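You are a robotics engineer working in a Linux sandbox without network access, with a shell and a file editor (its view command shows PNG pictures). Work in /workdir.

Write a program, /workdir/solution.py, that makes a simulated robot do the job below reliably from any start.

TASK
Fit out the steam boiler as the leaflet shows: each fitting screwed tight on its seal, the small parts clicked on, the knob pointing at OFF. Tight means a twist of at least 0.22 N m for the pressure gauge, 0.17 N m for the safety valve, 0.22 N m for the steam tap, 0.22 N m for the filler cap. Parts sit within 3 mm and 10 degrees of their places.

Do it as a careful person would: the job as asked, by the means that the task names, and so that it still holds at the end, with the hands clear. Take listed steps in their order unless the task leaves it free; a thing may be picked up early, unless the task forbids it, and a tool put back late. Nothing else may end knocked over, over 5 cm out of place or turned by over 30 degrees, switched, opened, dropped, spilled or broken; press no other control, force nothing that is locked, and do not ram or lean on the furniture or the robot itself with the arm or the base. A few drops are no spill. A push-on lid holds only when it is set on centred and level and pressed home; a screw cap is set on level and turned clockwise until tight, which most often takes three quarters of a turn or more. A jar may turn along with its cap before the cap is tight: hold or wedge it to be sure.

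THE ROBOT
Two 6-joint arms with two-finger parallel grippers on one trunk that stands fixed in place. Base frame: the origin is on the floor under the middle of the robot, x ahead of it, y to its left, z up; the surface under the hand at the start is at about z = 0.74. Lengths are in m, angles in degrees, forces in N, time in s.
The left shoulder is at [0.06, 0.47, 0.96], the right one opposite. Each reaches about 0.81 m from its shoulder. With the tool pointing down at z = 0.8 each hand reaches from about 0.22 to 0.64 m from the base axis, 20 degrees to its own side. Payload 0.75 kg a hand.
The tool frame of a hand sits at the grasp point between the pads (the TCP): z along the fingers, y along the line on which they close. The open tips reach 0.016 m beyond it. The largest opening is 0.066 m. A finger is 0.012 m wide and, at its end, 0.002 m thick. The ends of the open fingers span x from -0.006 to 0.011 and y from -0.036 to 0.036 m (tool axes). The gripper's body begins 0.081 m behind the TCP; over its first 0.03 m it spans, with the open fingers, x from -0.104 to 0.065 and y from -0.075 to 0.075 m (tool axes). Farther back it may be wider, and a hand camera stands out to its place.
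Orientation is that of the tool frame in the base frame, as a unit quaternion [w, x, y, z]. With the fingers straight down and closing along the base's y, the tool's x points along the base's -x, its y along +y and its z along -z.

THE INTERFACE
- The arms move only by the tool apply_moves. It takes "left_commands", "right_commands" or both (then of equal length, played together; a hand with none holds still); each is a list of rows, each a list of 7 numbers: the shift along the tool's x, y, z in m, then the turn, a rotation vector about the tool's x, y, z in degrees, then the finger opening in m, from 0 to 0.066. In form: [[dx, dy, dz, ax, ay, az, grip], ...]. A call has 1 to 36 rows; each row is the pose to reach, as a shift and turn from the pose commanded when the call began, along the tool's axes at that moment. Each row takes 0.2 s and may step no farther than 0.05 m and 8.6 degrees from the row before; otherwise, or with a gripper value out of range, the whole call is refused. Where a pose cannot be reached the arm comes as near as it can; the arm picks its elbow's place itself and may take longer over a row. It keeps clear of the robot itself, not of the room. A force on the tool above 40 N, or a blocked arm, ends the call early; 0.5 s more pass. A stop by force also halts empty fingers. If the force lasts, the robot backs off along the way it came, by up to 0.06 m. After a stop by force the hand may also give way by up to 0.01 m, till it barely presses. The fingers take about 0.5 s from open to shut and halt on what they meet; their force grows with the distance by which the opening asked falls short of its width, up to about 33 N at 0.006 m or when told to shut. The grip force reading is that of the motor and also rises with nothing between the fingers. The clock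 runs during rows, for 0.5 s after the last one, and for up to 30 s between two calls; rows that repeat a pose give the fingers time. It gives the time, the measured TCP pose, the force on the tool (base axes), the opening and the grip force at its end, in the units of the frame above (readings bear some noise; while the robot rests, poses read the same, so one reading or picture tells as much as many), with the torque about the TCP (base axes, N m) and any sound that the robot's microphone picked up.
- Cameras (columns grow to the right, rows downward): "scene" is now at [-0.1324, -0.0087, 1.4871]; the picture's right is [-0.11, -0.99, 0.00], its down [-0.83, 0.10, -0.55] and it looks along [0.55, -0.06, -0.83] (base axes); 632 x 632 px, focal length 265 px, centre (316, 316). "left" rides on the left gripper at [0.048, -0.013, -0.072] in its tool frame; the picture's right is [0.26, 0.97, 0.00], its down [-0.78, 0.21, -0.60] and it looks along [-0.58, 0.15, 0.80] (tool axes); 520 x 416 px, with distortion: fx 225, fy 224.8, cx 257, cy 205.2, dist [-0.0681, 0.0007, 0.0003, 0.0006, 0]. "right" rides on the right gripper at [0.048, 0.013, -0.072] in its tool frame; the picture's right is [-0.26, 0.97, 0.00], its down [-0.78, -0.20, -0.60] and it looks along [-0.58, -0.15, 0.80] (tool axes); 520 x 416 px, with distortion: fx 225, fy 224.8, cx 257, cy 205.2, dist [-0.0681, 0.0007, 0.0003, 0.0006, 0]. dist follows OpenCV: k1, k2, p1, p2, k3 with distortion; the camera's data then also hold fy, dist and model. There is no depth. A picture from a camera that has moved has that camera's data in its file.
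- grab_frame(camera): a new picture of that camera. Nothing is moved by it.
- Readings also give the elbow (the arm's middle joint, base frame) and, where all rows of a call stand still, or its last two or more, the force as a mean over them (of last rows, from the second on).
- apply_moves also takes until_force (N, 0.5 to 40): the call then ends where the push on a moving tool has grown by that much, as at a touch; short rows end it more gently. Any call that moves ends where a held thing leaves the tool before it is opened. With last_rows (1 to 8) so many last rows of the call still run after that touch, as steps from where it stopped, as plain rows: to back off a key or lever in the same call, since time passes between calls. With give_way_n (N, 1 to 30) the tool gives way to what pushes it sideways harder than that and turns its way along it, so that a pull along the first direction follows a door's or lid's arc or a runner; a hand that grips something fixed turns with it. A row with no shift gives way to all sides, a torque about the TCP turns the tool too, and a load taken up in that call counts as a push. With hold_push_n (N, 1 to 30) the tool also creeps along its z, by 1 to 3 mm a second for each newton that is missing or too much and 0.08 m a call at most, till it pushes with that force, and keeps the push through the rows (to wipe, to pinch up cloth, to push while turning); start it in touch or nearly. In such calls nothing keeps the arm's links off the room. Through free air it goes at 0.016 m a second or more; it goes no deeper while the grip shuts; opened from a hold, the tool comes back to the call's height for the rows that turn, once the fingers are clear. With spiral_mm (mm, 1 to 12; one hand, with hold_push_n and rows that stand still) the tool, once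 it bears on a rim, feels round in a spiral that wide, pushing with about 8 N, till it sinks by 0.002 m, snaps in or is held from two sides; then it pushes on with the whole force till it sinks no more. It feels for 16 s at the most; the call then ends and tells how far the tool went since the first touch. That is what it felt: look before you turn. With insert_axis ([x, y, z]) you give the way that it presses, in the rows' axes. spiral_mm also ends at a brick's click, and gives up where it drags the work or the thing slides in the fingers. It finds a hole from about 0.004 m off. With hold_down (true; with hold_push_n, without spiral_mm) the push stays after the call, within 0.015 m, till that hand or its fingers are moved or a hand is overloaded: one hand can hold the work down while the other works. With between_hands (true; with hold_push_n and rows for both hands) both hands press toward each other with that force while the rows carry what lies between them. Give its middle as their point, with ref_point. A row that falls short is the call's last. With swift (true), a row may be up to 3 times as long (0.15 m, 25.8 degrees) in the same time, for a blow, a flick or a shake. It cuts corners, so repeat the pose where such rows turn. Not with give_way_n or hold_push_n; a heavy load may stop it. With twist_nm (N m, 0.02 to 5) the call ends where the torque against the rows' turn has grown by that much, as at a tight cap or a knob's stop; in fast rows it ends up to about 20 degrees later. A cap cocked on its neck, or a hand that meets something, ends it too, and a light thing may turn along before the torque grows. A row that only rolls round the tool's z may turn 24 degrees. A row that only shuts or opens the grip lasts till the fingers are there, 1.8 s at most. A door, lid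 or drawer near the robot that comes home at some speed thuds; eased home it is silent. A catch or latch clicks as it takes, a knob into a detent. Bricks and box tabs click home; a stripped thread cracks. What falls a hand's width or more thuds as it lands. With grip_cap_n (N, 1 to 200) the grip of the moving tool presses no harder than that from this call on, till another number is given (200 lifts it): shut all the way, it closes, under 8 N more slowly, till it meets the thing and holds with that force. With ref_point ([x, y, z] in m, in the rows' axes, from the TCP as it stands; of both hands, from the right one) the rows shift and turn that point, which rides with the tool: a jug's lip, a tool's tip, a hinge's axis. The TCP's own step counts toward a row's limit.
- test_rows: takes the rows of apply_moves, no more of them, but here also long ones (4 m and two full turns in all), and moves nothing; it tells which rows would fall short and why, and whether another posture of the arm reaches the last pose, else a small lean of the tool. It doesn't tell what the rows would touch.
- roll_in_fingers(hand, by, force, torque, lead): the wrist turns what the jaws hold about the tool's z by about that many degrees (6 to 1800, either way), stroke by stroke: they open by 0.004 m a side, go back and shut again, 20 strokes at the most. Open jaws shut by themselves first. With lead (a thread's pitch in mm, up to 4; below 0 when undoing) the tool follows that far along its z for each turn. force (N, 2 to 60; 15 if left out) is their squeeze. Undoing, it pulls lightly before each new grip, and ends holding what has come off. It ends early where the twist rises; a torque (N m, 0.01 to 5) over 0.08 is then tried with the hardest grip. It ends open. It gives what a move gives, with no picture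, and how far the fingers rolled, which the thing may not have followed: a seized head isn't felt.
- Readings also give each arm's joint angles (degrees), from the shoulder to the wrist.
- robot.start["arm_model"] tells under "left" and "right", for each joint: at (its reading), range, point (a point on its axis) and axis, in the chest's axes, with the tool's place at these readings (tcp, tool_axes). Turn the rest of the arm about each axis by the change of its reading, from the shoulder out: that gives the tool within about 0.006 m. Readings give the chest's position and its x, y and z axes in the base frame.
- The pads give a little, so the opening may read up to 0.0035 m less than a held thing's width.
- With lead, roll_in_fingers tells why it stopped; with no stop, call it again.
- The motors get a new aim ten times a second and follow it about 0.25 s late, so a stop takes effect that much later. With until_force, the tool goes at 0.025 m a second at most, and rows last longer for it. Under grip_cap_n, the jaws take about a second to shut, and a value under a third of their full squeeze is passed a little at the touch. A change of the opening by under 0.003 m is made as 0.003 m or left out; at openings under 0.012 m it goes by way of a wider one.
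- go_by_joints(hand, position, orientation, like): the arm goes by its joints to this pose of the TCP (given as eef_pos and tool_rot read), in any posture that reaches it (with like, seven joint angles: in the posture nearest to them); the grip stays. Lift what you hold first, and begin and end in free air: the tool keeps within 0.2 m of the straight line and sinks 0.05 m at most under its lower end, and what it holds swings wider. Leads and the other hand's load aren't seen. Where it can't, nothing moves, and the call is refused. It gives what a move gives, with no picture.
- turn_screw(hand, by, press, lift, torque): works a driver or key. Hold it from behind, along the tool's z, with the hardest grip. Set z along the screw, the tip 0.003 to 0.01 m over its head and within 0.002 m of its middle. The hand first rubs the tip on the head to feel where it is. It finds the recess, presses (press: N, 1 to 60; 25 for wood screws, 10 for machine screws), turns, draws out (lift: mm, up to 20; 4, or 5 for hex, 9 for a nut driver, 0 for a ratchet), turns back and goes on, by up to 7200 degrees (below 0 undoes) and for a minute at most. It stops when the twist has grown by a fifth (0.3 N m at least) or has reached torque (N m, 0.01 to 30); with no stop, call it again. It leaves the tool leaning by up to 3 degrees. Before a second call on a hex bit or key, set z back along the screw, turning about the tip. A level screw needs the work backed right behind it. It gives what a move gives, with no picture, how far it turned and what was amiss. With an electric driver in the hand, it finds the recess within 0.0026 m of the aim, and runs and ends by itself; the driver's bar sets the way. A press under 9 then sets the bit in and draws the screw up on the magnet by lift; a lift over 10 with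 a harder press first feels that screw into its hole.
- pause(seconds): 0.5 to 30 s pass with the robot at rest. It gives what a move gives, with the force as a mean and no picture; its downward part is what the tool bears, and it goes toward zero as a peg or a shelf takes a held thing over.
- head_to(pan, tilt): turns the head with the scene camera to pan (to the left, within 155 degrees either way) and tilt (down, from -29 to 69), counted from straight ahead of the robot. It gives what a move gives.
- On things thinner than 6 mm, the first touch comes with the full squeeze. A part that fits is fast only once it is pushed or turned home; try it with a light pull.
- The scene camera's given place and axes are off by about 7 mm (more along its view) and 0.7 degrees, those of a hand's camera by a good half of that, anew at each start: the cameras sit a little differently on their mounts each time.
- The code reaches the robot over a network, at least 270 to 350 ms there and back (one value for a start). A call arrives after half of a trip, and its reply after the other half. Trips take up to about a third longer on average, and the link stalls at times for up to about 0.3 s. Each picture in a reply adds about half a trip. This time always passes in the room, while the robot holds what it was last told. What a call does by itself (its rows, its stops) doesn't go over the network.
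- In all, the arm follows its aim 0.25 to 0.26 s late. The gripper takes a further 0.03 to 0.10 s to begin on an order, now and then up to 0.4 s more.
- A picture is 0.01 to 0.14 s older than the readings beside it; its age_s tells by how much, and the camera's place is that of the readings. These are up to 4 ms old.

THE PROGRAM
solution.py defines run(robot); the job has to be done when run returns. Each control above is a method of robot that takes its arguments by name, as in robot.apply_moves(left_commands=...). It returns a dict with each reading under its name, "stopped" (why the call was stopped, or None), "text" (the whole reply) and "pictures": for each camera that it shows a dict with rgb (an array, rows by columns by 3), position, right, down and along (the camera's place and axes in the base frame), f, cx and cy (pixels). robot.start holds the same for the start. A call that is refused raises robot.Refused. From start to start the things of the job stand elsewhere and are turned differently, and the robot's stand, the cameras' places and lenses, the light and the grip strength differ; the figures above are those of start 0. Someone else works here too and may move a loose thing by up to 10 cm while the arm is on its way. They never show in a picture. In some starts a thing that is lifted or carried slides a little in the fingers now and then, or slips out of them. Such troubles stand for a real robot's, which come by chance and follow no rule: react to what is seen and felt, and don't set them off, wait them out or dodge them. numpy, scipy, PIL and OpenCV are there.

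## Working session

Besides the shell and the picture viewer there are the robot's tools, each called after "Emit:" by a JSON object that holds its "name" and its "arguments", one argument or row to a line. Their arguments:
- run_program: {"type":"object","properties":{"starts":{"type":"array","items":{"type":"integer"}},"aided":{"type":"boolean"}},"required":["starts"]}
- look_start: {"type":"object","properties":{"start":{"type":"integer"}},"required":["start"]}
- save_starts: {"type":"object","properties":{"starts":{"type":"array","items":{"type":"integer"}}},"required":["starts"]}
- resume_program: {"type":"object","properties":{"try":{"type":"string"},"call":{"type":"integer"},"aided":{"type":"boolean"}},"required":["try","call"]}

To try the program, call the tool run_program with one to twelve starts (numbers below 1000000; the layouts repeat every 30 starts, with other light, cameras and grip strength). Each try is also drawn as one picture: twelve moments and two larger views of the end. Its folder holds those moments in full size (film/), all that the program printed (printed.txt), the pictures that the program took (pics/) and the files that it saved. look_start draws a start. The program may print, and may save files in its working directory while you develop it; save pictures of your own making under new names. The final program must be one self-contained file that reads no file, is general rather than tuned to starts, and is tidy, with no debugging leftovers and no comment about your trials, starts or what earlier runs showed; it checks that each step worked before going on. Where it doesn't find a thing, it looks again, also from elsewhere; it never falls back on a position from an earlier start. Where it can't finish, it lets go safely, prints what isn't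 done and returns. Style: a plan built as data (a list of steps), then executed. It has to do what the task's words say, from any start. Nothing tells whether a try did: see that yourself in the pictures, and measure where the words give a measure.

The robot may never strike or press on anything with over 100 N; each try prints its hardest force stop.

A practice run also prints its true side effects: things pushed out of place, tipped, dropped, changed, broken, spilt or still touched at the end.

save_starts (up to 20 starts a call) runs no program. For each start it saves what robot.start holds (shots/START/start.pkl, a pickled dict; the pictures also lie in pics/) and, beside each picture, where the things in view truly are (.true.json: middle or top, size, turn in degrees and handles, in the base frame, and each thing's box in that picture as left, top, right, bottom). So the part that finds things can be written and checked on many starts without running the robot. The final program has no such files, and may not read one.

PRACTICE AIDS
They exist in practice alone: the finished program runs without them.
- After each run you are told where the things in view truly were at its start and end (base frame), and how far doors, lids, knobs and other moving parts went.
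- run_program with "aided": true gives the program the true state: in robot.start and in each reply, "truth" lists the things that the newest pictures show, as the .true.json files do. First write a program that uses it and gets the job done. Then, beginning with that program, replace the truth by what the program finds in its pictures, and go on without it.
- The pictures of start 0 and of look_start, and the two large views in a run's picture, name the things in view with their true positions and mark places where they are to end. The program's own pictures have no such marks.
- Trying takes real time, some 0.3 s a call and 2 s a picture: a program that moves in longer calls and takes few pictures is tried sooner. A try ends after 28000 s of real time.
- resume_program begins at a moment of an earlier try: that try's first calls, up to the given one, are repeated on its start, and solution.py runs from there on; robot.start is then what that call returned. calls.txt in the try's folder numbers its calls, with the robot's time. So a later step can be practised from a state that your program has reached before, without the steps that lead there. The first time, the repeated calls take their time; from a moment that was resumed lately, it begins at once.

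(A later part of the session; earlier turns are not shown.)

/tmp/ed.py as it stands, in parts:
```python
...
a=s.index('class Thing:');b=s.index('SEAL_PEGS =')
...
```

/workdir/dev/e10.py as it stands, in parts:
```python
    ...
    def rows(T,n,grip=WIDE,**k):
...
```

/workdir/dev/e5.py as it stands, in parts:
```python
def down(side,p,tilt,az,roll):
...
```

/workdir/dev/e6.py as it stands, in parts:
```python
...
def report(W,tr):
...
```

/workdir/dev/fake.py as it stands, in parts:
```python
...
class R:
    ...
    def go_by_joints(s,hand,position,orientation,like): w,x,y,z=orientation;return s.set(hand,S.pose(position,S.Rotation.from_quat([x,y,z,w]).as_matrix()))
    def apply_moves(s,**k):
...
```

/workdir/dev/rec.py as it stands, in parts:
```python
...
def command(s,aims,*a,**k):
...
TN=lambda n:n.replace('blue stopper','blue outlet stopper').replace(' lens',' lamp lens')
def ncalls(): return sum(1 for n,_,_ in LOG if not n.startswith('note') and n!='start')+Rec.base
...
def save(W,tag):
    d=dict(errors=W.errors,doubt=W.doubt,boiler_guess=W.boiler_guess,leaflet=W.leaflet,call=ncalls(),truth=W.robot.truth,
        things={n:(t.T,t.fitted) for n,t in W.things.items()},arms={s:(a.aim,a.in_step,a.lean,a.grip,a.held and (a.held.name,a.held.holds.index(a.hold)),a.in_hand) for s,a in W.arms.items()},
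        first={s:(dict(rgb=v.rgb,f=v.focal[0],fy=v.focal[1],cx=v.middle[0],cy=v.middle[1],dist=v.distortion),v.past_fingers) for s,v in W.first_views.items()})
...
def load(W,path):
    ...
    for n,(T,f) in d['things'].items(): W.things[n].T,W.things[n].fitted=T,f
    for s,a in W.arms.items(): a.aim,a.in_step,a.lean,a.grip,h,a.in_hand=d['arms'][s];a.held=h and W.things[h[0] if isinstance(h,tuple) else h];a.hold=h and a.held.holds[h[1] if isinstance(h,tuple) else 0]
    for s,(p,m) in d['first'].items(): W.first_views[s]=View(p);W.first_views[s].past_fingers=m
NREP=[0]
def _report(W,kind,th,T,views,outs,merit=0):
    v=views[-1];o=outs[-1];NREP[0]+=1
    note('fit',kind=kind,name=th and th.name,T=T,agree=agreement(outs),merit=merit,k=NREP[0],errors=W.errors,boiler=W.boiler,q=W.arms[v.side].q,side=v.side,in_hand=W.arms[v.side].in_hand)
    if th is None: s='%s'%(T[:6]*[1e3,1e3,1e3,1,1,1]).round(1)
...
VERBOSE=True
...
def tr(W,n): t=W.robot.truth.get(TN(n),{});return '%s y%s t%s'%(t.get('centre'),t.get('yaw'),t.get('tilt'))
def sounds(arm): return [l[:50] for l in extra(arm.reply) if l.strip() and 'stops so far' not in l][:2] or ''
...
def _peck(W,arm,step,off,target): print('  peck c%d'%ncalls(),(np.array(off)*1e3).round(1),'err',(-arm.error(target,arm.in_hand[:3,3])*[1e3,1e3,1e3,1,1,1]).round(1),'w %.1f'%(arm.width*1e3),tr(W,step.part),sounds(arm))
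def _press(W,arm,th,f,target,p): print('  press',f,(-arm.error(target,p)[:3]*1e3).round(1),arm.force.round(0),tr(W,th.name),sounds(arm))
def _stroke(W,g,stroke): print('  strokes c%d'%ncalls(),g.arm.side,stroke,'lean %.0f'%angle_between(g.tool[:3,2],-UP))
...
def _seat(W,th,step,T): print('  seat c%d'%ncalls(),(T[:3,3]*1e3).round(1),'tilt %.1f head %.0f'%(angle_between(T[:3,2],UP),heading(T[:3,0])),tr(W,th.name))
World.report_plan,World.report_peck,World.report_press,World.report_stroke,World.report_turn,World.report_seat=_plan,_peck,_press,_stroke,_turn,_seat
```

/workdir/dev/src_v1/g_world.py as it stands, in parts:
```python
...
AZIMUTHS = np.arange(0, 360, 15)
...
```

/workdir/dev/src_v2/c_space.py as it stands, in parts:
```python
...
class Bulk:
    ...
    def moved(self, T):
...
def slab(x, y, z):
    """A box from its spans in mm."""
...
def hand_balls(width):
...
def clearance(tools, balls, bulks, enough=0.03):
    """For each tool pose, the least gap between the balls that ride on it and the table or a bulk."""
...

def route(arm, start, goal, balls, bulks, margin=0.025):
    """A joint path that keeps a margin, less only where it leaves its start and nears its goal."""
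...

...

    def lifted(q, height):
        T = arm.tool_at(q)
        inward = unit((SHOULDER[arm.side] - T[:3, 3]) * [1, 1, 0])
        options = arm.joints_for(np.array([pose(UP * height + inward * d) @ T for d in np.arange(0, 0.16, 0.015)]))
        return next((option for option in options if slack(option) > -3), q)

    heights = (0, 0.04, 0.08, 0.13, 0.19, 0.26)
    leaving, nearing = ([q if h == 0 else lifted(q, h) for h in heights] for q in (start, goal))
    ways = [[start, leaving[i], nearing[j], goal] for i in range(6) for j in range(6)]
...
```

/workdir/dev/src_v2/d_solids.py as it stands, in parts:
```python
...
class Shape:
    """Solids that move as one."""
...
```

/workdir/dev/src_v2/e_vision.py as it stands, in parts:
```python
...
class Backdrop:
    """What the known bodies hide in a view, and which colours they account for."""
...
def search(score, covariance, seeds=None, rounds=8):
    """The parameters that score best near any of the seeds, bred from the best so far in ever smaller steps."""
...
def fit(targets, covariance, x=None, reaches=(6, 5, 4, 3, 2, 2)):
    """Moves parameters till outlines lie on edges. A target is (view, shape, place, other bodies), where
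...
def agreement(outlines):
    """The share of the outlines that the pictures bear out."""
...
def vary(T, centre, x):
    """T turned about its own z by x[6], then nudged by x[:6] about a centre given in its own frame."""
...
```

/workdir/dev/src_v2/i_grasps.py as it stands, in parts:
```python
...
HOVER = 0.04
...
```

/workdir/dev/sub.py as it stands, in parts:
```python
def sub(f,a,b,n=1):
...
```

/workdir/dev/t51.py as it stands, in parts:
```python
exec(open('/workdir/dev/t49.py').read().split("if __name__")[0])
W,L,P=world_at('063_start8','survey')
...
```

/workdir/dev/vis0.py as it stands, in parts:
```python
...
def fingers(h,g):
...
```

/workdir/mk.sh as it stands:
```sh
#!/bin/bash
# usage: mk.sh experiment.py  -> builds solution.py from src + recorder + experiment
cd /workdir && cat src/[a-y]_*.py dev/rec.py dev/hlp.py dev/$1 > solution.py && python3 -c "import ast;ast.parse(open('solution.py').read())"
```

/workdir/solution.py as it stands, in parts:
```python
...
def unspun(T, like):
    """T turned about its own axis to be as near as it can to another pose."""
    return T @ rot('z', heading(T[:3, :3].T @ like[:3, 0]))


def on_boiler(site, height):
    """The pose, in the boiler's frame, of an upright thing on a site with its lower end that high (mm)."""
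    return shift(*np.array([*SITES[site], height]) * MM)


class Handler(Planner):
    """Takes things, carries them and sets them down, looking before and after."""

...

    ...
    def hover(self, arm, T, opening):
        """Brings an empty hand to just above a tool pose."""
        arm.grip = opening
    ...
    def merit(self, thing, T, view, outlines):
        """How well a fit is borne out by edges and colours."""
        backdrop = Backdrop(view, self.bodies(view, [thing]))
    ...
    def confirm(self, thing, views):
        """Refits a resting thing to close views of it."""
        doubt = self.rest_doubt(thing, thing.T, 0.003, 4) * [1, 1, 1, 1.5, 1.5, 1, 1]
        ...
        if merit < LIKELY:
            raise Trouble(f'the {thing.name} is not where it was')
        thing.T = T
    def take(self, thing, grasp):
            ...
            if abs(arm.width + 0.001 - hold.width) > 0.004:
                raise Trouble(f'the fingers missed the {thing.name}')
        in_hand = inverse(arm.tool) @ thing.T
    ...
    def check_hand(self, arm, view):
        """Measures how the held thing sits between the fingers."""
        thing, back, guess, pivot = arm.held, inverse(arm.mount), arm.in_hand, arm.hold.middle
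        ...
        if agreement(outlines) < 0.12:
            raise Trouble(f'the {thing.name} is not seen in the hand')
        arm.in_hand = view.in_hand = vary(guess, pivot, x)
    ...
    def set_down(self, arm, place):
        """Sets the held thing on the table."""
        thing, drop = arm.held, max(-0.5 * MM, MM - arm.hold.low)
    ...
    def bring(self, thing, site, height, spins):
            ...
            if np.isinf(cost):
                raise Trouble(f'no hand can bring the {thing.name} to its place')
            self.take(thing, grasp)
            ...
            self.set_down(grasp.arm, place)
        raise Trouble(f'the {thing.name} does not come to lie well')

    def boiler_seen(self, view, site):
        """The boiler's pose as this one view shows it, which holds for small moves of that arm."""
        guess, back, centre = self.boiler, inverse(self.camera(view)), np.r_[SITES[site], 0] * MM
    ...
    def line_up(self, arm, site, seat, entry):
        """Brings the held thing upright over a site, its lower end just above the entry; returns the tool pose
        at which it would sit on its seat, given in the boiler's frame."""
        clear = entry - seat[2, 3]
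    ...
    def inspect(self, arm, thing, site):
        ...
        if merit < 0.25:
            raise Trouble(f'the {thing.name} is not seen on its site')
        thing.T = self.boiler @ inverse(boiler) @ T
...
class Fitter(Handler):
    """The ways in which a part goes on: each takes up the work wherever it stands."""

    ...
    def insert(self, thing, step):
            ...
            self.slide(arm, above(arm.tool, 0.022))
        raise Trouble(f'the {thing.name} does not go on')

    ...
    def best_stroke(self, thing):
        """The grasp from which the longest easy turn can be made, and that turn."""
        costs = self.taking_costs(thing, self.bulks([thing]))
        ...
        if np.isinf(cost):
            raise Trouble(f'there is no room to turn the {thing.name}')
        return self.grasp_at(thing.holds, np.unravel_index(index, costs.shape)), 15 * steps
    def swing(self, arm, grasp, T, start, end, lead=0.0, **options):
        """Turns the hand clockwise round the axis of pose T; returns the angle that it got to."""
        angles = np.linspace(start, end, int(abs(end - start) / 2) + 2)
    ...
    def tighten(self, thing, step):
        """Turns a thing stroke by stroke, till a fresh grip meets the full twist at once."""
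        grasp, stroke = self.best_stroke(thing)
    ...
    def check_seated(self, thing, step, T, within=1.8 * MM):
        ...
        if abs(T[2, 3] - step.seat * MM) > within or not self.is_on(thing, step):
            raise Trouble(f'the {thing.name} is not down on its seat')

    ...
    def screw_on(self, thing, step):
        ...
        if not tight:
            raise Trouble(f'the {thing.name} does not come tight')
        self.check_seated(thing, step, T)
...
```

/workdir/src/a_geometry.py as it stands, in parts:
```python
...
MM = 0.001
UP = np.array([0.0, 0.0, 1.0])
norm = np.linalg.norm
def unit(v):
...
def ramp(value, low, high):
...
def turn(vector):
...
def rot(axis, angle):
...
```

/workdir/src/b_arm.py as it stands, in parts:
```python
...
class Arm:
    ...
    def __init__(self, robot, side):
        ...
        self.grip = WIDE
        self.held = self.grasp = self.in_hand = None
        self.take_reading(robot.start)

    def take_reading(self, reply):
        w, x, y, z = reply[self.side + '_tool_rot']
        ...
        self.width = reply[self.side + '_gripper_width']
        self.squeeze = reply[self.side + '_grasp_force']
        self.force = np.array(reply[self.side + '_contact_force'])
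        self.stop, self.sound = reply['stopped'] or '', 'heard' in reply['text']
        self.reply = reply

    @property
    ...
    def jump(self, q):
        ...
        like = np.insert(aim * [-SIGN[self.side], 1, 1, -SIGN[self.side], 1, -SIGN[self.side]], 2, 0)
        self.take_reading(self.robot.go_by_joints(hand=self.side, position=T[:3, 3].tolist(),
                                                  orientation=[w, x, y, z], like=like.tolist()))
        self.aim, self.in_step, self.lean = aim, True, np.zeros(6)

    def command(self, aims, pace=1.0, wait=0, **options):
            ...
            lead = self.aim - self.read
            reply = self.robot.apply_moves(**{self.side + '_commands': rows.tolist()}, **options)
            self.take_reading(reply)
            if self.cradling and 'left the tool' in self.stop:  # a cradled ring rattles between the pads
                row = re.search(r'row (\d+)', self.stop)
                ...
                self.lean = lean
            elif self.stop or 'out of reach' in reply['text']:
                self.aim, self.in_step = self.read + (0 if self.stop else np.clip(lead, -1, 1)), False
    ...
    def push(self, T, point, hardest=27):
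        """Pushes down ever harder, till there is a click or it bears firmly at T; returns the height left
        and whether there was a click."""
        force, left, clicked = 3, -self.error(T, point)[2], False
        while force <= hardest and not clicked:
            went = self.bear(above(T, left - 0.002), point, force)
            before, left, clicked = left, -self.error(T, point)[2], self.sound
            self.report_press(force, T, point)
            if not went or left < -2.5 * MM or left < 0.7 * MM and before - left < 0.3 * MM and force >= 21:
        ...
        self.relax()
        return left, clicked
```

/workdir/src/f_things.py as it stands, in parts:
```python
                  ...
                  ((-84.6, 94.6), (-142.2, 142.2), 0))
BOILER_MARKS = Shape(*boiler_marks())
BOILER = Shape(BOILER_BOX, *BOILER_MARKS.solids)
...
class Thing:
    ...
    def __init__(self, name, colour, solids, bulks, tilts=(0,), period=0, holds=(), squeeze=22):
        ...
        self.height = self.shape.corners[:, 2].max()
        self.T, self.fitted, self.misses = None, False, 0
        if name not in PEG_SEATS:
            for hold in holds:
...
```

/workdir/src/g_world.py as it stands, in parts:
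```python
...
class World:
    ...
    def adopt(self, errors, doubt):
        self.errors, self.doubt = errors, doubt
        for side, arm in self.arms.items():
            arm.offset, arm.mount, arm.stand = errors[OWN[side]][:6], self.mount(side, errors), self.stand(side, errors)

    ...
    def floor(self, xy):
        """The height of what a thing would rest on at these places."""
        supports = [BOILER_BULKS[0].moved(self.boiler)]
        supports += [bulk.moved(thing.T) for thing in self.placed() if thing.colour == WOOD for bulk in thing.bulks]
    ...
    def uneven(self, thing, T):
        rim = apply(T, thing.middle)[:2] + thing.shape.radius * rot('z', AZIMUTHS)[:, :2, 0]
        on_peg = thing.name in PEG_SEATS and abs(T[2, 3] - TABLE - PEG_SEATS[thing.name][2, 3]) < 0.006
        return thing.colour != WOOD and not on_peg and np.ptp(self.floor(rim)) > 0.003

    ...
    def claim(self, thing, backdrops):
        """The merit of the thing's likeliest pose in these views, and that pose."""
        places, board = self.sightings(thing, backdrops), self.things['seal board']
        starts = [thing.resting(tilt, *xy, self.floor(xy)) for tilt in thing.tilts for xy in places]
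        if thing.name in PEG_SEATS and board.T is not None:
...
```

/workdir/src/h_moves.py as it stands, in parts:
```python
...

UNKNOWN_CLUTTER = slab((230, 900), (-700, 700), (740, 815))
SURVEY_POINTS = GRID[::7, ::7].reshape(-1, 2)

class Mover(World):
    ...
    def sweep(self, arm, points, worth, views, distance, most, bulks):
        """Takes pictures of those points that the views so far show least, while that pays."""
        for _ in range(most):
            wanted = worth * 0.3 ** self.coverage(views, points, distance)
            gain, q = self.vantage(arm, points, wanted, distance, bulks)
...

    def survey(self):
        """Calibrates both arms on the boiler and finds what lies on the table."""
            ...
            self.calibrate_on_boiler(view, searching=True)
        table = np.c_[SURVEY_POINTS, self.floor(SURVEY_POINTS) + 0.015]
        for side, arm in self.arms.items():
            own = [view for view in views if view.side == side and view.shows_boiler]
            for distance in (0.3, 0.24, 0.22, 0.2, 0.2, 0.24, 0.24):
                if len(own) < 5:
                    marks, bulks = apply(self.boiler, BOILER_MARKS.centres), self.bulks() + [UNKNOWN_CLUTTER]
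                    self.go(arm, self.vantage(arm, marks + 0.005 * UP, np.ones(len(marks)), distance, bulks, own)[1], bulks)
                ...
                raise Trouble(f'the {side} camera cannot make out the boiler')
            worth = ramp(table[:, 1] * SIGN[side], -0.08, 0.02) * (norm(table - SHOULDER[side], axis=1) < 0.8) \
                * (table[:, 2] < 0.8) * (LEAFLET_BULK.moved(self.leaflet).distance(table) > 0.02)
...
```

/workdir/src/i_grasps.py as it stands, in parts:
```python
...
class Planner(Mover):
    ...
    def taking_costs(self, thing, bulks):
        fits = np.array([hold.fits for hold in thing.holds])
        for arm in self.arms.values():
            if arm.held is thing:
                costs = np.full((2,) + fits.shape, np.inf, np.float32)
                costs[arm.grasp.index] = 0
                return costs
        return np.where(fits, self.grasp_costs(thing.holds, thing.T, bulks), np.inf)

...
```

```bash
cd /workdir && cat > /tmp/p.py <<'E'
import sys;sys.path.insert(0,'/workdir/dev')
from sub import sub
# b
sub('b',"""        self.held = self.grasp = self.in_hand = None
        self.take_reading(robot.start)
""","""        self.held = self.grasp = self.in_hand = None
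        self.clicks = 0
        self.take_reading(robot.start)
""")
sub('b',"""        self.stop, self.sound = reply['stopped'] or '', 'heard' in reply['text']
        self.reply = reply
""","""        self.stop, self.reply = reply['stopped'] or '', reply
        self.clicks += bool(re.search('heard.*(snap|click)', reply['text']))

    def call(self, control, **arguments):
        try:
            self.take_reading(getattr(self.robot, control)(**arguments))
        except self.robot.Refused as refusal:
            raise Trouble(f'the {self.side} arm refused a move: {refusal}') from refusal
""")
sub('b',"""        self.squeeze = reply[self.side + '_grasp_force']
""","")
sub('b',"""        self.take_reading(self.robot.go_by_joints(hand=self.side, position=T[:3, 3].tolist(),
                                                  orientation=[w, x, y, z], like=like.tolist()))
""","""        self.call('go_by_joints', hand=self.side, position=T[:3, 3].tolist(), orientation=[w, x, y, z],
                  like=like.tolist())
""")
sub('b',"""            reply = self.robot.apply_moves(**{self.side + '_commands': rows.tolist()}, **options)
            self.take_reading(reply)
""","""            self.call('apply_moves', **{self.side + '_commands': rows.tolist()}, **options)
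""")
sub('b',"'out of reach' in reply['text']","'out of reach' in self.reply['text']")
sub('b',"""        \"\"\"Pushes down ever harder, till there is a click or it bears firmly at T; returns the height left
        and whether there was a click.\"\"\"
        force, left, clicked = 3, -self.error(T, point)[2], False
        while force <= hardest and not clicked:
            went = self.bear(above(T, left - 0.002), point, force)
            before, left, clicked = left, -self.error(T, point)[2], self.sound
""","""        \"\"\"Pushes down ever harder, till there is a click or it bears firmly at T; returns the height left.\"\"\"
        force, left, clicks = 3, -self.error(T, point)[2], self.clicks
        while force <= hardest and self.clicks == clicks:
            went = self.bear(above(T, left - 0.002), point, force)
            before, left = left, -self.error(T, point)[2]
""")
sub('b',"        return left, clicked","        return left")
# c
sub('c',"""    def lifted(q, height):
        T = arm.tool_at(q)
        inward = unit((SHOULDER[arm.side] - T[:3, 3]) * [1, 1, 0])
        options = arm.joints_for(np.array([pose(UP * height + inward * d) @ T for d in np.arange(0, 0.16, 0.015)]))
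        return next((option for option in options if slack(option) > -3), q)

""","")
sub('c',"lifted(q, h)","lifted(arm, q, h)")
sub('c',"def route(arm,","""def lifted(arm, q, height):
    \"\"\"The joint angles that put the tool that much higher, and nearer to the shoulder if need be.\"\"\"
    T = arm.tool_at(q)
    inward = unit((SHOULDER[arm.side] - T[:3, 3]) * [1, 1, 0])
    options = arm.joints_for(np.array([pose(UP * height + inward * d) @ T for d in np.arange(0, 0.16, 0.005)]))
    return next((option for option in options if slack(option) > -4), q)


def route(arm,""")
# f
sub('f',"""        self.T, self.fitted, self.misses = None, False, 0
""","""        self.haunts = []              # poses in which it is looked for first
        self.T, self.fitted, self.misses = None, False, 0
""")
# g
sub('g',"supports = [BOILER_BULKS[0].moved(self.boiler)]","supports = [bulk.moved(self.boiler) for bulk in BOILER_BULKS]")
sub('g',"""        rim = apply(T, thing.middle)[:2] + thing.shape.radius * rot('z', AZIMUTHS)[:, :2, 0]
""","""        under = apply(T, thing.middle)[:2] + thing.shape.radius * np.vstack([(0, 0), rot('z', AZIMUTHS)[:, :2, 0]])
""")
sub('g',"np.ptp(self.floor(rim))","np.ptp(self.floor(under))")
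sub('g',"starts = [thing.resting(tilt, *xy, self.floor(xy)) for tilt in thing.tilts for xy in places]","starts = thing.haunts + [thing.resting(tilt, *xy, self.floor(xy)) for tilt in thing.tilts for xy in places]")
# h
sub('h',"""UNKNOWN_CLUTTER = slab((230, 900), (-700, 700), (740, 815))
""","""TABLE_CLUTTER = slab((230, 900), (-700, 700), (740, 815))
BOILER_CLUTTER = slab((-90, 100), (-148, 148), (0, 45))
""")
sub('h',"[UNKNOWN_CLUTTER]","[TABLE_CLUTTER]")
sub('h',"""        for _ in range(most):
            wanted""","""        arm.grip = WIDE
        for _ in range(most if worth.any() else 0):
            wanted""")
sub('h',"""    def survey(self):""","""    def field(self, side):
        \"\"\"Points just over the table and the boiler, and how far each is this arm's to look at.\"\"\"
        points = np.c_[SURVEY_POINTS, self.floor(SURVEY_POINTS) + 0.015]
        open_ = (norm(points - SHOULDER[side], axis=1) < 0.8) & (LEAFLET_BULK.moved(self.leaflet).distance(points) > 0.02)
        return points, open_ * ramp(points[:, 1] * SIGN[side], -0.08, 0.02) * ramp(np.abs(points[:, 1]), 0.7, 0.55)

    def survey(self):""")
sub('h',"""        table = np.c_[SURVEY_POINTS, self.floor(SURVEY_POINTS) + 0.015]
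        for side, arm in self.arms.items():
            own""","""        for side, arm in self.arms.items():
            own""")
s=open('/workdir/src/h_moves.py').read()
s=s[:s.index("            worth = ramp(table[:, 1]")]+'''            points, worth = self.field(side)
            self.sweep(arm, points, worth * (points[:, 2] < 0.8), views, 0.3, 7, bulks)
        self.calibrate_afresh(views)
        self.identify(views)
        for arm in list(self.arms.values())[::-1] * 2:
            if any(thing.T is None for thing in self.things.values()):
                points, worth = self.field(arm.side)
                self.sweep(arm, points, worth * (points[:, 2] < 0.8), views, 0.2, 4, self.bulks() + [TABLE_CLUTTER])
                self.identify(views)

    def find(self, thing, places):
        """Looks for a thing in new pictures: round the places where it may be, then farther and farther off."""
        bulks, views = self.bulks() + [TABLE_CLUTTER, BOILER_CLUTTER.moved(self.boiler)], []
        thing.T = None
        arms = sorted(self.arms.values(), key=lambda arm: norm(places[-1] - SHOULDER[arm.side]))
        for radius, distance, most in ((0.06, 0.19, 3), (0.15, 0.22, 3), (0.3, 0.26, 4), (2, 0.26, 7), (2, 0.2, 8)):
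            for arm in arms:
                points, worth = self.field(arm.side)
                off, count = norm(points[:, None, :2] - np.array(places)[:, :2], axis=2).min(1), len(views)
                self.sweep(arm, points, worth * (off < radius), views, distance, most, bulks)
                if len(views) > count:
                    self.review(views)
                if thing.T is not None:
                    return True
        return False
'''
open('/workdir/src/h_moves.py','w').write(s)
s=open('/workdir/src/g_world.py').read()
s+='''
    def review(self, views):
        """Places anew whatever these views show not to be where it was, and what is missing."""
        gone = {}
        for thing in self.placed():
            if not thing.fitted and self.coverage(views, thing.centre[None], 0.2)[0] > 0.9:
                backdrops = [Backdrop(view, self.bodies(view, [thing])) for view in views]
                if self.try_at(thing, thing.T, backdrops)[0] < LIKELY:
                    gone[thing], thing.T = thing.T, None
        self.identify(views)
        for thing, T in gone.items():
            thing.T = T if thing.T is None else thing.T
'''
open('/workdir/src/g_world.py','w').write(s)
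# i
sub('i',"""        for arm in self.arms.values():
            if arm.held is thing:
                costs = np.full((2,) + fits.shape, np.inf, np.float32)
                costs[arm.grasp.index] = 0
                return costs
""","")
E
python3 /tmp/p.py
cat > src/j_hands.py <<'E'


# ---------------------------------------------------------------------------- taking and setting down


def unspun(T, like):
    """T turned about its own axis to be as near as it can to another pose."""
    return T @ rot('z', heading(T[:3, :3].T @ like[:3, 0]))


def on_boiler(site, height):
    """The pose, in the boiler's frame, of an upright thing on a site with its lower end that high (mm)."""
    return shift(*np.array([*SITES[site], height]) * MM)


class Handler(Planner):
    """Takes things, carries them and sets them down, looking before and after."""

    def set_grip(self, arm, width, force=200):
        arm.grip = width
        arm.command([arm.aim], wait=1, grip_cap_n=force)

    def slide(self, arm, T, pace=0.3):
        arm.insist(arm.slide(T, pace=pace))

    def rise(self, arm, height=HOVER, pace=0.3):
        self.slide(arm, arm.tool_at(lifted(arm, arm.q, height)), pace)

    def hover(self, arm, T, opening):
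        """Brings an empty hand to just above a tool pose."""
        arm.grip = opening
        self.go(arm, arm.joints_for(above(T, HOVER)))

    def merit(self, thing, T, view, outlines):
        """How well a fit is borne out by edges and colours."""
        backdrop = Backdrop(view, self.bodies(view, [thing]))
        return agreement(outlines) + 0.3 * backdrop.overlap(thing.shape, (inverse(self.camera(view)) @ T)[None])[0]

    def confirm(self, thing, views):
        """Refits a resting thing to close views of it."""
        doubt = self.rest_doubt(thing, thing.T, 0.003, 4) * [1, 1, 1, 1.5, 1.5, 1, 1]
        T, outlines = self.refine(thing, thing.T, views, doubt, reaches=(9, 7, 5, 3, 2, 2))
        merit = self.merit(thing, T, views[-1], outlines)
        self.report('confirm', thing, T, views, outlines, merit)
        if merit < LIKELY:
            raise Trouble(f'the {thing.name} is not where it was')
        thing.T = T

    def take(self, thing, grasp):
        arm, hold, planned, views = grasp.arm, grasp.hold, thing.T, []
        self.hover(arm, planned @ grasp.tool, hold.opening(0.007))
        for height in (0.016, 0.008):
            views.append(self.look(arm))
            self.confirm(thing, views)
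            target = (unspun(thing.T, planned) if hold.any_spin else thing.T) @ grasp.tool
            self.slide(arm, above(target, height), 0.1)
        arm.home_in(target, grasp.point, 0.8 * MM)
        if hold.loose:
            self.set_grip(arm, hold.width + 0.004)
            self.set_grip(arm, hold.width - 0.6 * MM * (thing.misses % 4))
        else:
            self.set_grip(arm, 0, thing.squeeze)
            if abs(arm.width + 0.001 - hold.width) > 0.004:
                raise Trouble(f'the fingers missed the {thing.name}')
        in_hand = inverse(arm.tool) @ thing.T
        off_centre = (apply(in_hand, hold.middle) - apply(inverse(grasp.tool), hold.middle))[1]
        arm.held, arm.grasp, arm.in_hand = thing, grasp, shift(y=-off_centre) @ in_hand
        self.rise(arm, pace=0.08 if hold.loose else 0.12)
        self.check_hand(arm, self.look(arm))

    def check_hand(self, arm, view):
        """Measures how the held thing sits between the fingers."""
        thing, back, guess, pivot = arm.held, inverse(arm.mount), arm.in_hand, arm.grasp.hold.middle
        doubt = np.array([2 * MM, 0.5 * MM, 2 * MM, 1.5, 5, 1.5, 4])
        target = (view, thing.shape, lambda x: back @ vary(guess, pivot, x), self.bodies(view, [thing]))
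        x, _, outlines = fit([target], np.diag(doubt) ** 2, reaches=(9, 7, 5, 3, 2, 2))
        T = arm.tool @ vary(guess, pivot, x)
        merit = self.merit(thing, T, view, outlines)
        self.report('hand', thing, T, [view], outlines, merit)
        if merit < (0.5 if arm.cradling else 0.15):
            raise Trouble(f'the {thing.name} is not seen in the hand')
        arm.in_hand = view.in_hand = vary(guess, pivot, x)

    def let_go(self, arm):
        thing = arm.held
        thing.T, arm.held = arm.tool @ arm.in_hand, None
        self.set_grip(arm, arm.grasp.hold.opening(0.004), thing.squeeze)
        self.rise(arm)

    def set_down(self, arm, place, looking=True):
        """Sets the held thing on the table."""
        thing, drop = arm.held, max(-0.5 * MM, MM - arm.grasp.hold.low)
        self.go(arm, arm.joints_for(above(place @ inverse(arm.in_hand), HOVER)))
        if looking:
            self.check_hand(arm, self.look(arm))
        target = above(place @ inverse(arm.in_hand), drop)
        self.slide(arm, above(target, 0.01), 0.15)
        arm.sink(target, apply(arm.in_hand, thing.middle))
        self.let_go(arm)
        thing.T = place
        if looking:
            self.confirm(thing, [self.look(arm)])

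    def bring(self, thing, goal, spins):
        """Gets a thing into a hand that can set it at a goal, given in the boiler's frame; returns that arm and
        the goal at the spin that suits it."""
        for _ in range(5):
            bulks = self.bulks([thing])
            cost, grasp, place, final = self.plan_transfer(thing, self.by_spin(thing, self.boiler @ goal, spins, bulks), bulks)
            self.report_plan(thing, cost, grasp, place, final)
            if np.isinf(cost):
                raise Trouble(f'no hand can bring the {thing.name} to its place')
            self.take(thing, grasp)
            if final:
                return grasp.arm, inverse(self.boiler) @ place
            self.set_down(grasp.arm, place)
        raise Trouble(f'the {thing.name} does not come to lie well')

    def recover(self, thing):
        """Gets the hands empty and clear after a trouble; returns the places where the thing may be."""
        places = [self.boiler[:3, 3] if thing.T is None else thing.centre]
        for arm in self.arms.values():
            if arm.held is not None:
                places.append(apply(arm.tool @ arm.in_hand, thing.middle))
                arm.command([arm.aim], wait=3)
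                if arm.width < 0.002:
                    arm.held = None
            if arm.held is None and arm.grip < arm.width + 0.002:
                self.set_grip(arm, min(WIDE, arm.width + 0.008))
            if arm.tool[2, 3] < 0.96:
                self.rise(arm, pace=0.12)
            if arm.held is not None:
                cost, place = min(((costs[arm.grasp.index], T) for T, costs in self.stops(thing, self.bulks(), True)),
                                  key=lambda stop: stop[0])
                self.set_down(arm, place if np.isfinite(cost) else thing.T, looking=False)
                places.append(thing.centre)
            if arm.tool[2, 3] < 0.96:
                self.travel(arm, lifted(arm, arm.q, 0.08), None)
        return places

    def boiler_seen(self, view, site):
        """The boiler's pose as this one view shows it, which holds for small moves of that arm."""
        guess, back, centre = self.boiler, inverse(self.camera(view)), np.r_[SITES[site], 0] * MM
        doubt, others = np.diag([1.5 * MM] * 3 + [0.5] * 3 + [0.01]) ** 2, self.boiler_target(view)[3]

        def place(x):
            return back @ vary(guess, centre, x)

        x = fit([(view, BOILER_MARKS, place, others + [(BOILER_CASE, back @ guess)])], doubt, reaches=(7, 5, 3, 2))[0]
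        x, _, outlines = fit([(view, BOILER, place, others)], doubt, x, (2, 2))
        self.report('boiler', None, x, [view], outlines, 0)
        return vary(guess, centre, x)

    def line_up(self, arm, site, seat, entry):
        """Brings the held thing upright over a site, its lower end just above the entry; returns the tool pose
        at which it would sit on its seat, given in the boiler's frame."""
        clear = entry - seat[2, 3]
        self.go(arm, arm.joints_for(above(self.boiler @ seat @ inverse(arm.in_hand), clear + 0.03)))
        for _ in range(4):
            for height, across in ((0.012, 3 * MM), (0.002, 0.6 * MM)):
                view = self.look(arm)
                self.check_hand(arm, view)
                seated = self.boiler_seen(view, site) @ seat @ inverse(arm.in_hand)
                if clearance(seated, hand_balls(arm.width), self.bulks())[0] < -2 * MM or slack(arm.joints_for(seated)) < -6:
                    raise Trouble(f'the {arm.held.name} sits badly in the hand')
                there = arm.home_in(above(seated, clear + height), arm.in_hand[:3, 3], across)
            if there:
                return seated
            self.rise(arm, 0.022)
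        raise Trouble(f'the {arm.held.name} does not come into line')

    def inspect(self, arm, thing, site):
        """Looks for a thing at each height at which it may be on its site; returns its pose from that site."""
        view = self.look(arm)
        seen = self.boiler_seen(view, site) @ inverse(self.boiler)
        doubt, best = np.array([0.8 * MM, 0.8 * MM, 2.5 * MM, 4, 4, 0.1, 8]), (0.0, None, None)
        for start in sorted(thing.haunts, key=lambda T: abs(T[2, 3] - thing.T[2, 3])):
            if best[0] < SURE:
                T, outlines = self.refine(thing, seen @ unspun(start, thing.T), [view], doubt, reaches=(7, 5, 3, 2, 2))
                best = max(best, (self.merit(thing, T, view, outlines), T, outlines), key=lambda found: found[0])
        merit, T, outlines = best
        self.report('inspect', thing, T, [view], outlines, merit)
        if merit < 0.25:
            raise Trouble(f'the {thing.name} is not seen on its site')
        thing.T = inverse(seen) @ T
        return inverse(self.boiler @ on_boiler(site, 0)) @ thing.T
E
cat > src/k_mates.py <<'E'


# ---------------------------------------------------------------------------- fitting things on the boiler

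PITCH = 2 * MM
TWIST = 0.3
TRIES = 7
PECKS = [(0, 0)] + [r * MM * rot('z', a)[:2, 0] for r in (0.9, 1.7) for a in (0, 120, 240, 60, 180, 300)]


class Fitter(Handler):
    """The ways in which a part goes on: each takes up the work wherever it stands."""

    def is_on(self, thing, step):
        T = inverse(self.boiler @ on_boiler(step.site, 0)) @ thing.T
        highest = max((step.entry + step.rest) / 2, step.rest + 4) * MM
        return norm(T[:2, 3]) < 4 * MM and angle_between(T[:3, 2], UP) < 25 and T[2, 3] < highest

    def check_seated(self, thing, step, T, within):
        self.report_seat(thing, step, T)
        if abs(T[2, 3] - step.seat * MM) > within or not self.is_on(thing, step):
            raise Trouble(f'the {thing.name} is not down on its seat')

    def insert(self, thing, step, depth):
        """Brings a thing and slides it on till it rests, trying round about where it does not go on at once;
        returns the arm and the tool pose at which the thing would be at that depth."""
        arm, goal = self.bring(thing, on_boiler(step.site, depth), step.spins)
        for off in PECKS:
            target = self.line_up(arm, step.site, shift(*off) @ goal, step.entry * MM)
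            height = step.rest + arm.sink(above(target, (step.rest - depth) * MM), arm.in_hand[:3, 3]) / MM
            self.report_peck(arm, step, off, target)
            if height < max(step.entry - 3, step.rest + 2.5):
                return arm, target
            self.rise(arm, 0.022)
        raise Trouble(f'the {thing.name} does not go on')

    def press(self, thing, step, width):
        """Presses a thing home with the fingertips that far apart (mm); returns the arm and the height left."""
        hold, seat = Hold(thing.height / MM, width, 0, most_lean=60), self.boiler @ on_boiler(step.site, step.seat)
        bulks = [bulk for bulk in self.bulks([thing]) if norm(bulk.T[:2, 3] - seat[:2, 3]) > 0.002]
        grasp = self.best_grasp(hold, seat, bulks, 0)
        arm, clear = grasp.arm, (step.rest - step.seat + 3) * MM
        self.hover(arm, above(seat @ grasp.tool, clear - 0.015), hold.width)
        for height, across in ((0.01, 3 * MM), (0, 0.8 * MM)):
            target = self.boiler_seen(self.look(arm), step.site) @ inverse(self.boiler) @ seat @ grasp.tool
            arm.home_in(above(target, clear + height), grasp.point, across)
        arm.sink(target, grasp.point)
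        left = arm.push(target, grasp.point)
        self.rise(arm)
        self.set_grip(arm, WIDE)
        thing.T = unspun(above(seat, max(left, 0)), thing.T)
        return arm, left

    def press_seal(self, thing, step):
        arm, left = self.press(thing, step, 2 * thing.shape.corners[:, 0].max() / MM - 8.2)
        self.check_seated(thing, step, self.inspect(arm, thing, step.site), 3.5 * MM)
        if left > 2 * MM:
            raise Trouble(f'the {thing.name} does not go down')

    def lay_seal(self, thing, step):
        """Lays a soft seal over the tip of its stud and presses it down."""
        if not self.is_on(thing, step):
            arm, rest = self.bring(thing, on_boiler(step.site, step.rest), step.spins)
            target = self.line_up(arm, step.site, rest, step.entry * MM)
            arm.sink(above(target, -0.004 * arm.cradling), arm.in_hand[:3, 3], patience=2)
            self.report_peck(arm, step, (0, 0), target)
            self.let_go(arm)
            self.report_seat(thing, step, self.inspect(arm, thing, step.site))
        self.press_seal(thing, step)

    def push_seal(self, thing, step):
        """Pushes a firm seal down its stud."""
        if not self.is_on(thing, step):
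            arm, target = self.insert(thing, step, step.seat)
            left = arm.push(target, arm.in_hand[:3, 3])
            self.let_go(arm)
            T = self.inspect(arm, thing, step.site)
            self.report_seat(thing, step, T)
            if max(left, abs(T[2, 3] - step.seat * MM)) < 1.5 * MM:
                return
        self.press_seal(thing, step)

    def drop_in(self, thing, step):
        arm, _ = self.insert(thing, step, step.seat)
        self.let_go(arm)
        self.check_seated(thing, step, self.inspect(arm, thing, step.site), 3 * MM)

    def click_on(self, thing, step):
        def clicks():
            return sum(arm.clicks for arm in self.arms.values())

        before = clicks()
        if not self.is_on(thing, step):
            arm, target = self.insert(thing, step, step.seat)
            if clicks() == before:
                arm.push(target, arm.in_hand[:3, 3])
            self.let_go(arm)
            T = self.inspect(arm, thing, step.site)
            self.report_seat(thing, step, T)
        if clicks() == before:
            arm, left = self.press(thing, step, 0)
            T = self.inspect(arm, thing, step.site)
            if clicks() == before and left > MM:
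                raise Trouble(f'the {thing.name} does not click')
        self.check_seated(thing, step, T, 3.5 * MM)

    def best_stroke(self, thing):
        """The grasp from which the longest easy turn can be made, and that turn."""
        costs = self.taking_costs(thing, self.bulks([thing]))
        costs[:, 1:] = np.inf
        worst, options = costs, []
        for steps in range(1, 21):
            worst = np.maximum(worst, np.roll(costs, steps, -1))
            options.append((worst.min() + 8 / steps, steps, worst.argmin()))
        cost, steps, index = min(options)
        if np.isinf(cost):
            raise Trouble(f'there is no room to turn the {thing.name}')
        return self.grasp_at(thing.holds, np.unravel_index(index, costs.shape)), 15 * steps

    def swing(self, arm, grasp, T, start, end, lead=0.0, **options):
        """Turns the hand clockwise round the axis of pose T; returns the angle that it got to."""
        angles = np.linspace(start, end, int(abs(end - start) / 2) + 2)
        drops = lead * (angles - start) / 360
        path = arm.joints_for(T @ shift(z=-drops) @ rot('z', -angles) @ grasp.tool)
        went = arm.follow(path[1:], **options)
        return went, angles[np.abs(path - arm.q).sum(1).argmin()]

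    def tighten(self, thing, step):
        """Turns a thing stroke by stroke, till a fresh grip meets the full twist at once."""
        T = thing.T = unspun(self.boiler @ on_boiler(step.site, (thing.T[2, 3] - self.boiler[2, 3]) / MM), thing.T)
        grasp, stroke = self.best_stroke(thing)
        arm = grasp.arm
        self.report_stroke(grasp, stroke)
        self.hover(arm, T @ grasp.tool, grasp.hold.opening(0.005))
        for height in (0.012, 0):
            seen = self.boiler_seen(self.look(arm), step.site) @ inverse(self.boiler)
            arm.home_in(above(seen @ T @ grasp.tool, height), grasp.point, 1.5 * MM)
        turned, stops = 0, 0
        while turned < 5 * 360 and stops < 6:
            self.set_grip(arm, 0)
            went, angle = self.swing(arm, grasp, seen @ T, 0, stroke, PITCH, pace=0.6, twist_nm=TWIST)
            twisted = 'torque' in arm.stop
            self.report_turn(arm, thing, angle, went)
            if not went:
                arm.relax()
            self.set_grip(arm, grasp.hold.opening(0.004))
            turned, stops = turned + angle, stops + (not went)
            T = above(T, -min(PITCH * angle / 360, T[2, 3] - self.boiler[2, 3] - step.seat * MM))
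            if twisted and angle < 12 and stops > 1:
                break
            self.swing(arm, grasp, seen @ T, angle, 0, pace=0.9)
        thing.T = T @ rot('z', -turned)
        self.rise(arm)
        self.set_grip(arm, WIDE)
        return twisted and angle < 12, self.inspect(arm, thing, step.site)

    def screw_on(self, thing, step):
        if not self.is_on(thing, step):
            arm, _ = self.insert(thing, step, step.rest)
            self.let_go(arm)
            self.report_seat(thing, step, self.inspect(arm, thing, step.site))
        tight, T = self.tighten(thing, step)
        if not tight:
            raise Trouble(f'the {thing.name} does not come tight')
        self.check_seated(thing, step, T, 3 * MM)

    def carry_out(self, step):
        """Does a step; after a trouble it clears the hands, finds the part again and goes on from there."""
        thing = self.things[step.part]
        heights = np.linspace(step.seat, step.entry, int((step.entry - step.seat) / 5) + 2)
        thing.haunts = [self.boiler @ on_boiler(step.site, height) for height in heights]
        for thing.misses in range(TRIES):
            try:
                if (thing.misses or thing.T is None) and not self.find(thing, self.recover(thing)):
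                    print(f'The {thing.name} is nowhere to be seen.')
                    break
                step.action(self, thing, step)
                thing.fitted = True
                break
            except Trouble as trouble:
                print(f'{step.part}, try {thing.misses + 1}: {trouble}')
        return thing.fitted

    def withdraw(self):
        """Sets down what is held and takes both hands clear."""
        for arm in self.arms.values():
            if arm.held is not None or arm.grip < WIDE:
                self.recover(arm.held or self.things['seal board'])
        for side, arm in self.arms.items():
            self.travel(arm, self.rest_posture(side), None)
E
cat > src/l_plan.py <<'E'


# ---------------------------------------------------------------------------- the job

# Heights are in mm over the boiler's top, for a part's lower end: where it enters its site, where it comes to
# rest by its own weight, and where it sits when it is home. Spins are the steps of AZIMUTHS that it may have.
Step = namedtuple('Step', 'action part site entry rest seat spins', defaults=[range(len(AZIMUTHS))])
PLAN = [
    Step(Fitter.lay_seal, 'black seal', 'WATER', 30.8, 30.0, 4.6),
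    Step(Fitter.lay_seal, 'green seal', 'STEAM', 22.8, 22.0, 4.6),
    Step(Fitter.push_seal, 'red seal', 'SAFETY', 22.8, 21.5, 4.6),
    Step(Fitter.push_seal, 'blue seal', 'GAUGE', 22.8, 21.5, 4.6),
    Step(Fitter.drop_in, 'strainer', 'WATER', 30.8, 8.8, 8.8),
    Step(Fitter.screw_on, 'filler cap', 'WATER', 30.8, 14.6, 8.6),
    Step(Fitter.screw_on, 'safety valve', 'SAFETY', 22.8, 14.6, 8.6),
    Step(Fitter.screw_on, 'steam tap', 'STEAM', 22.8, 14.6, 8.6),
    Step(Fitter.screw_on, 'pressure gauge', 'GAUGE', 22.8, 14.6, 8.6),
    Step(Fitter.click_on, 'red handwheel', 'STEAM', 66.1, 57.0, 55.0),
    Step(Fitter.click_on, 'green lens', 'green post', 8.6, 2.5, 0.5),
    Step(Fitter.click_on, 'red lens', 'red post', 8.6, 2.5, 0.5),
    Step(Fitter.click_on, 'blue stopper', 'OUTLET', 20.0, 6.0, 4.0),
    Step(Fitter.click_on, 'heat knob', 'knob pin', 11.8, 2.5, 0.5, [0]),
]
E
cat > /tmp/p.py <<'E'
import sys;sys.path.insert(0,'/workdir/dev')
from sub import sub
sub('f',"""BOILER_MARKS = Shape(*boiler_marks())""","""BOILER_CASE = Shape(BOILER_BOX)
BOILER_MARKS = Shape(*boiler_marks())""")
r='/workdir/dev/rec.py'
sub(r,"a.held and (a.held.name,a.held.holds.index(a.hold)),a.in_hand)","a.held and (a.held.name,a.grasp.index),a.in_hand)")
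sub(r,"a.held=h and W.things[h[0] if isinstance(h,tuple) else h];a.hold=h and a.held.holds[h[1] if isinstance(h,tuple) else 0]","a.held=h and W.things[h[0]];a.grasp=h and W.grasp_at(a.held.holds,h[1])")
sub(r,"def _press(W,arm,th,f,target,p): print('  press',f,(-arm.error(target,p)[:3]*1e3).round(1),arm.force.round(0),tr(W,th.name),sounds(arm))",
"""CUR=['']
def _press(arm,f,target,p): print('   press',f,(-arm.error(target,p)[:3]*1e3).round(1),'%.0f'%norm(arm.force),arm.robot.truth.get(TN(CUR[0]),{}).get('centre',[0,0,''])[2],sounds(arm))
Arm.report_press=_press""")
sub(r,"World.report_plan,World.report_peck,World.report_press,World.report_stroke,World.report_turn,World.report_seat=_plan,_peck,_press,_stroke,_turn,_seat","World.report_plan,World.report_peck,World.report_stroke,World.report_turn,World.report_seat=_plan,_peck,_stroke,_turn,_seat")
sub(r,"    v=views[-1];o=outs[-1];NREP[0]+=1\n","    if outs is None: return\n    v=views[-1];o=outs[-1];NREP[0]+=1\n")
E
python3 /tmp/p.py; cat > dev/hlp.py <<'E'
def fresh(robot,ck=None):
    W=Fitter(robot)
    if ck: load(W,ck)
    else: W.survey();save(W,'survey');print('missing',[n for n,t in W.things.items() if t.T is None])
    return W
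def held(W): return W.arms['left' if W.arms['left'].held else 'right']
def simple(W,names=None,stop=False):
    for step in PLAN:
        if (names is None or step.part in names) and not W.things[step.part].fitted:
            print('==',step.part,'t%.0f c%d'%(W.robot.time,ncalls()));CUR[0]=step.part
            if W.carry_out(step): save(W,step.part.replace(' ','_'))
            else:
                print('FAILED',step.part);W.withdraw()
                if stop: break
    W.withdraw();print('END t%.0f cpu %.0f'%(W.robot.time,time.process_time()),'undone',[s.part for s in PLAN if not W.things[s.part].fitted and (names is None or s.part in names)])
E
python3 dev/t39.py 0 2 8 3 5 2>&1 | tail
```

```text
0 black sea 0.6 l0 0/0; green sea 7.8 l0+ 0/0; red seal 0.9 l0 30/30; blue seal 0.2 l0 15/15; strainer 0.1 l0 0/0; filler ca 1.3 r0 38/38 s300l0; safety va 4.6 r0+ 15/1 s75r38; steam tap 1.8 r0 58/38 s120r23; pressure  2.3 r0+ 7/7 s135l23; red handw 0.4 r0 15/15; green len 0.2 l0 15/15; red lens inf l0 135/135; blue stop 2.3 r0 38/52; heat knob 4.0 r0+ 38/38
2 black sea 1.1 l0 22/22; green sea 7.8 l0+ 15/15; red seal 2.4 l0 45/45; blue seal 0.8 l0 30/30; strainer 0.3 l0 15/15; filler ca 1.1 r0 30/30 s120l23; safety va 1.5 r0 51/38 s75r38; steam tap inf l0 70/135 s120r30; pressure  1.6 l0 38/38 s90l38; red handw 0.4 r0 15/15; green len 0.7 l0 22/22; red lens 0.5 r0 23/23; blue stop 2.4 r0 39/52; heat knob 0.0 r0 7/7
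8 black sea 0.7 l0 7/7; green sea 7.6 l0+ 0/0; red seal 1.5 l0 38/38; blue seal 0.5 l0 23/23; strainer 0.1 l0 7/7; filler ca 0.8 r0 30/30 s300l0; safety va 2.8 r0 39/52 s90r30; steam tap 1.7 r0 58/38 s300r0; pressure  1.8 r0 45/45 s120l38; red handw 0.3 r0 7/7; green len 0.4 l0 15/15; red lens 1.4 r0 8/8; blue stop 1.9 r0 53/38; heat knob 0.0 r0 0/0
3 black sea 0.9 l0 15/15; green sea 7.8 l0+ 15/15; red seal 2.6 l0 45/45; blue seal 0.8 l0 30/30; strainer 0.3 l0 15/15; filler ca 1.1 r0 30/30 s120l23; safety va 5.3 r0+ 22/16 s75r38; steam tap 1.8 r0 61/38 s120r30; pressure  2.3 r0 45/45 s75l38; red handw 0.4 r0 15/15; green len 0.8 l0 23/23; red lens 2.0 l0 23/23; blue stop 4.2 l0 39/52; heat knob 2.3 r0+ 22/22
5 black sea 0.6 l0 0/0; green sea 3.2 l0 30/30; red seal 0.4 l0 23/23; blue seal ?; strainer 0.1 l0 0/0; filler ca 2.0 r0+ 0/0 s300l0; safety va 3.0 r0 46/45 s120l38; steam tap 4.1 r0+ 10/10 s90r38; pressure  6.8 r0+ 68/2 s300l0; red handw 0.9 r0 30/30; green len ?; red lens 0.2 l0 8/8; blue stop 2.0 r0 46/45; heat knob 5.4 r0+ 45/45
```

```bash
cd /workdir && python3 - <<'E'
import pickle,json
d={s:list(pickle.load(open(f'shots/{s}/start.pkl','rb'))['left_eef_pos']) for s in range(30)}
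json.dump(d,open('dev/which.json','w'));print(d[0],d[8],d[3])
E
cat >> dev/hlp.py <<'E'
def which(robot):
    import json
    d=json.load(open('/workdir/dev/which.json'));return int(min(d,key=lambda s:norm(np.array(d[s])-robot.start['left_eef_pos'])))
NAMES=[s.part for s in PLAN]
E
cat > dev/e25.py <<'E'
def main(robot):
    global VERBOSE,TRIES;VERBOSE=False;TRIES=3
    s=which(robot);W=fresh(robot)
    simple(W,{0:NAMES[:5],8:NAMES[:5],3:NAMES[4:7],5:NAMES[10:],6:['steam tap','pressure gauge','red handwheel']}[s])
E
./mk.sh e25.py
```

```text
[0.2602, 0.1291, 1.078] [0.3485, 0.0635, 1.0083] [0.3439, 0.0849, 1.0094]
```

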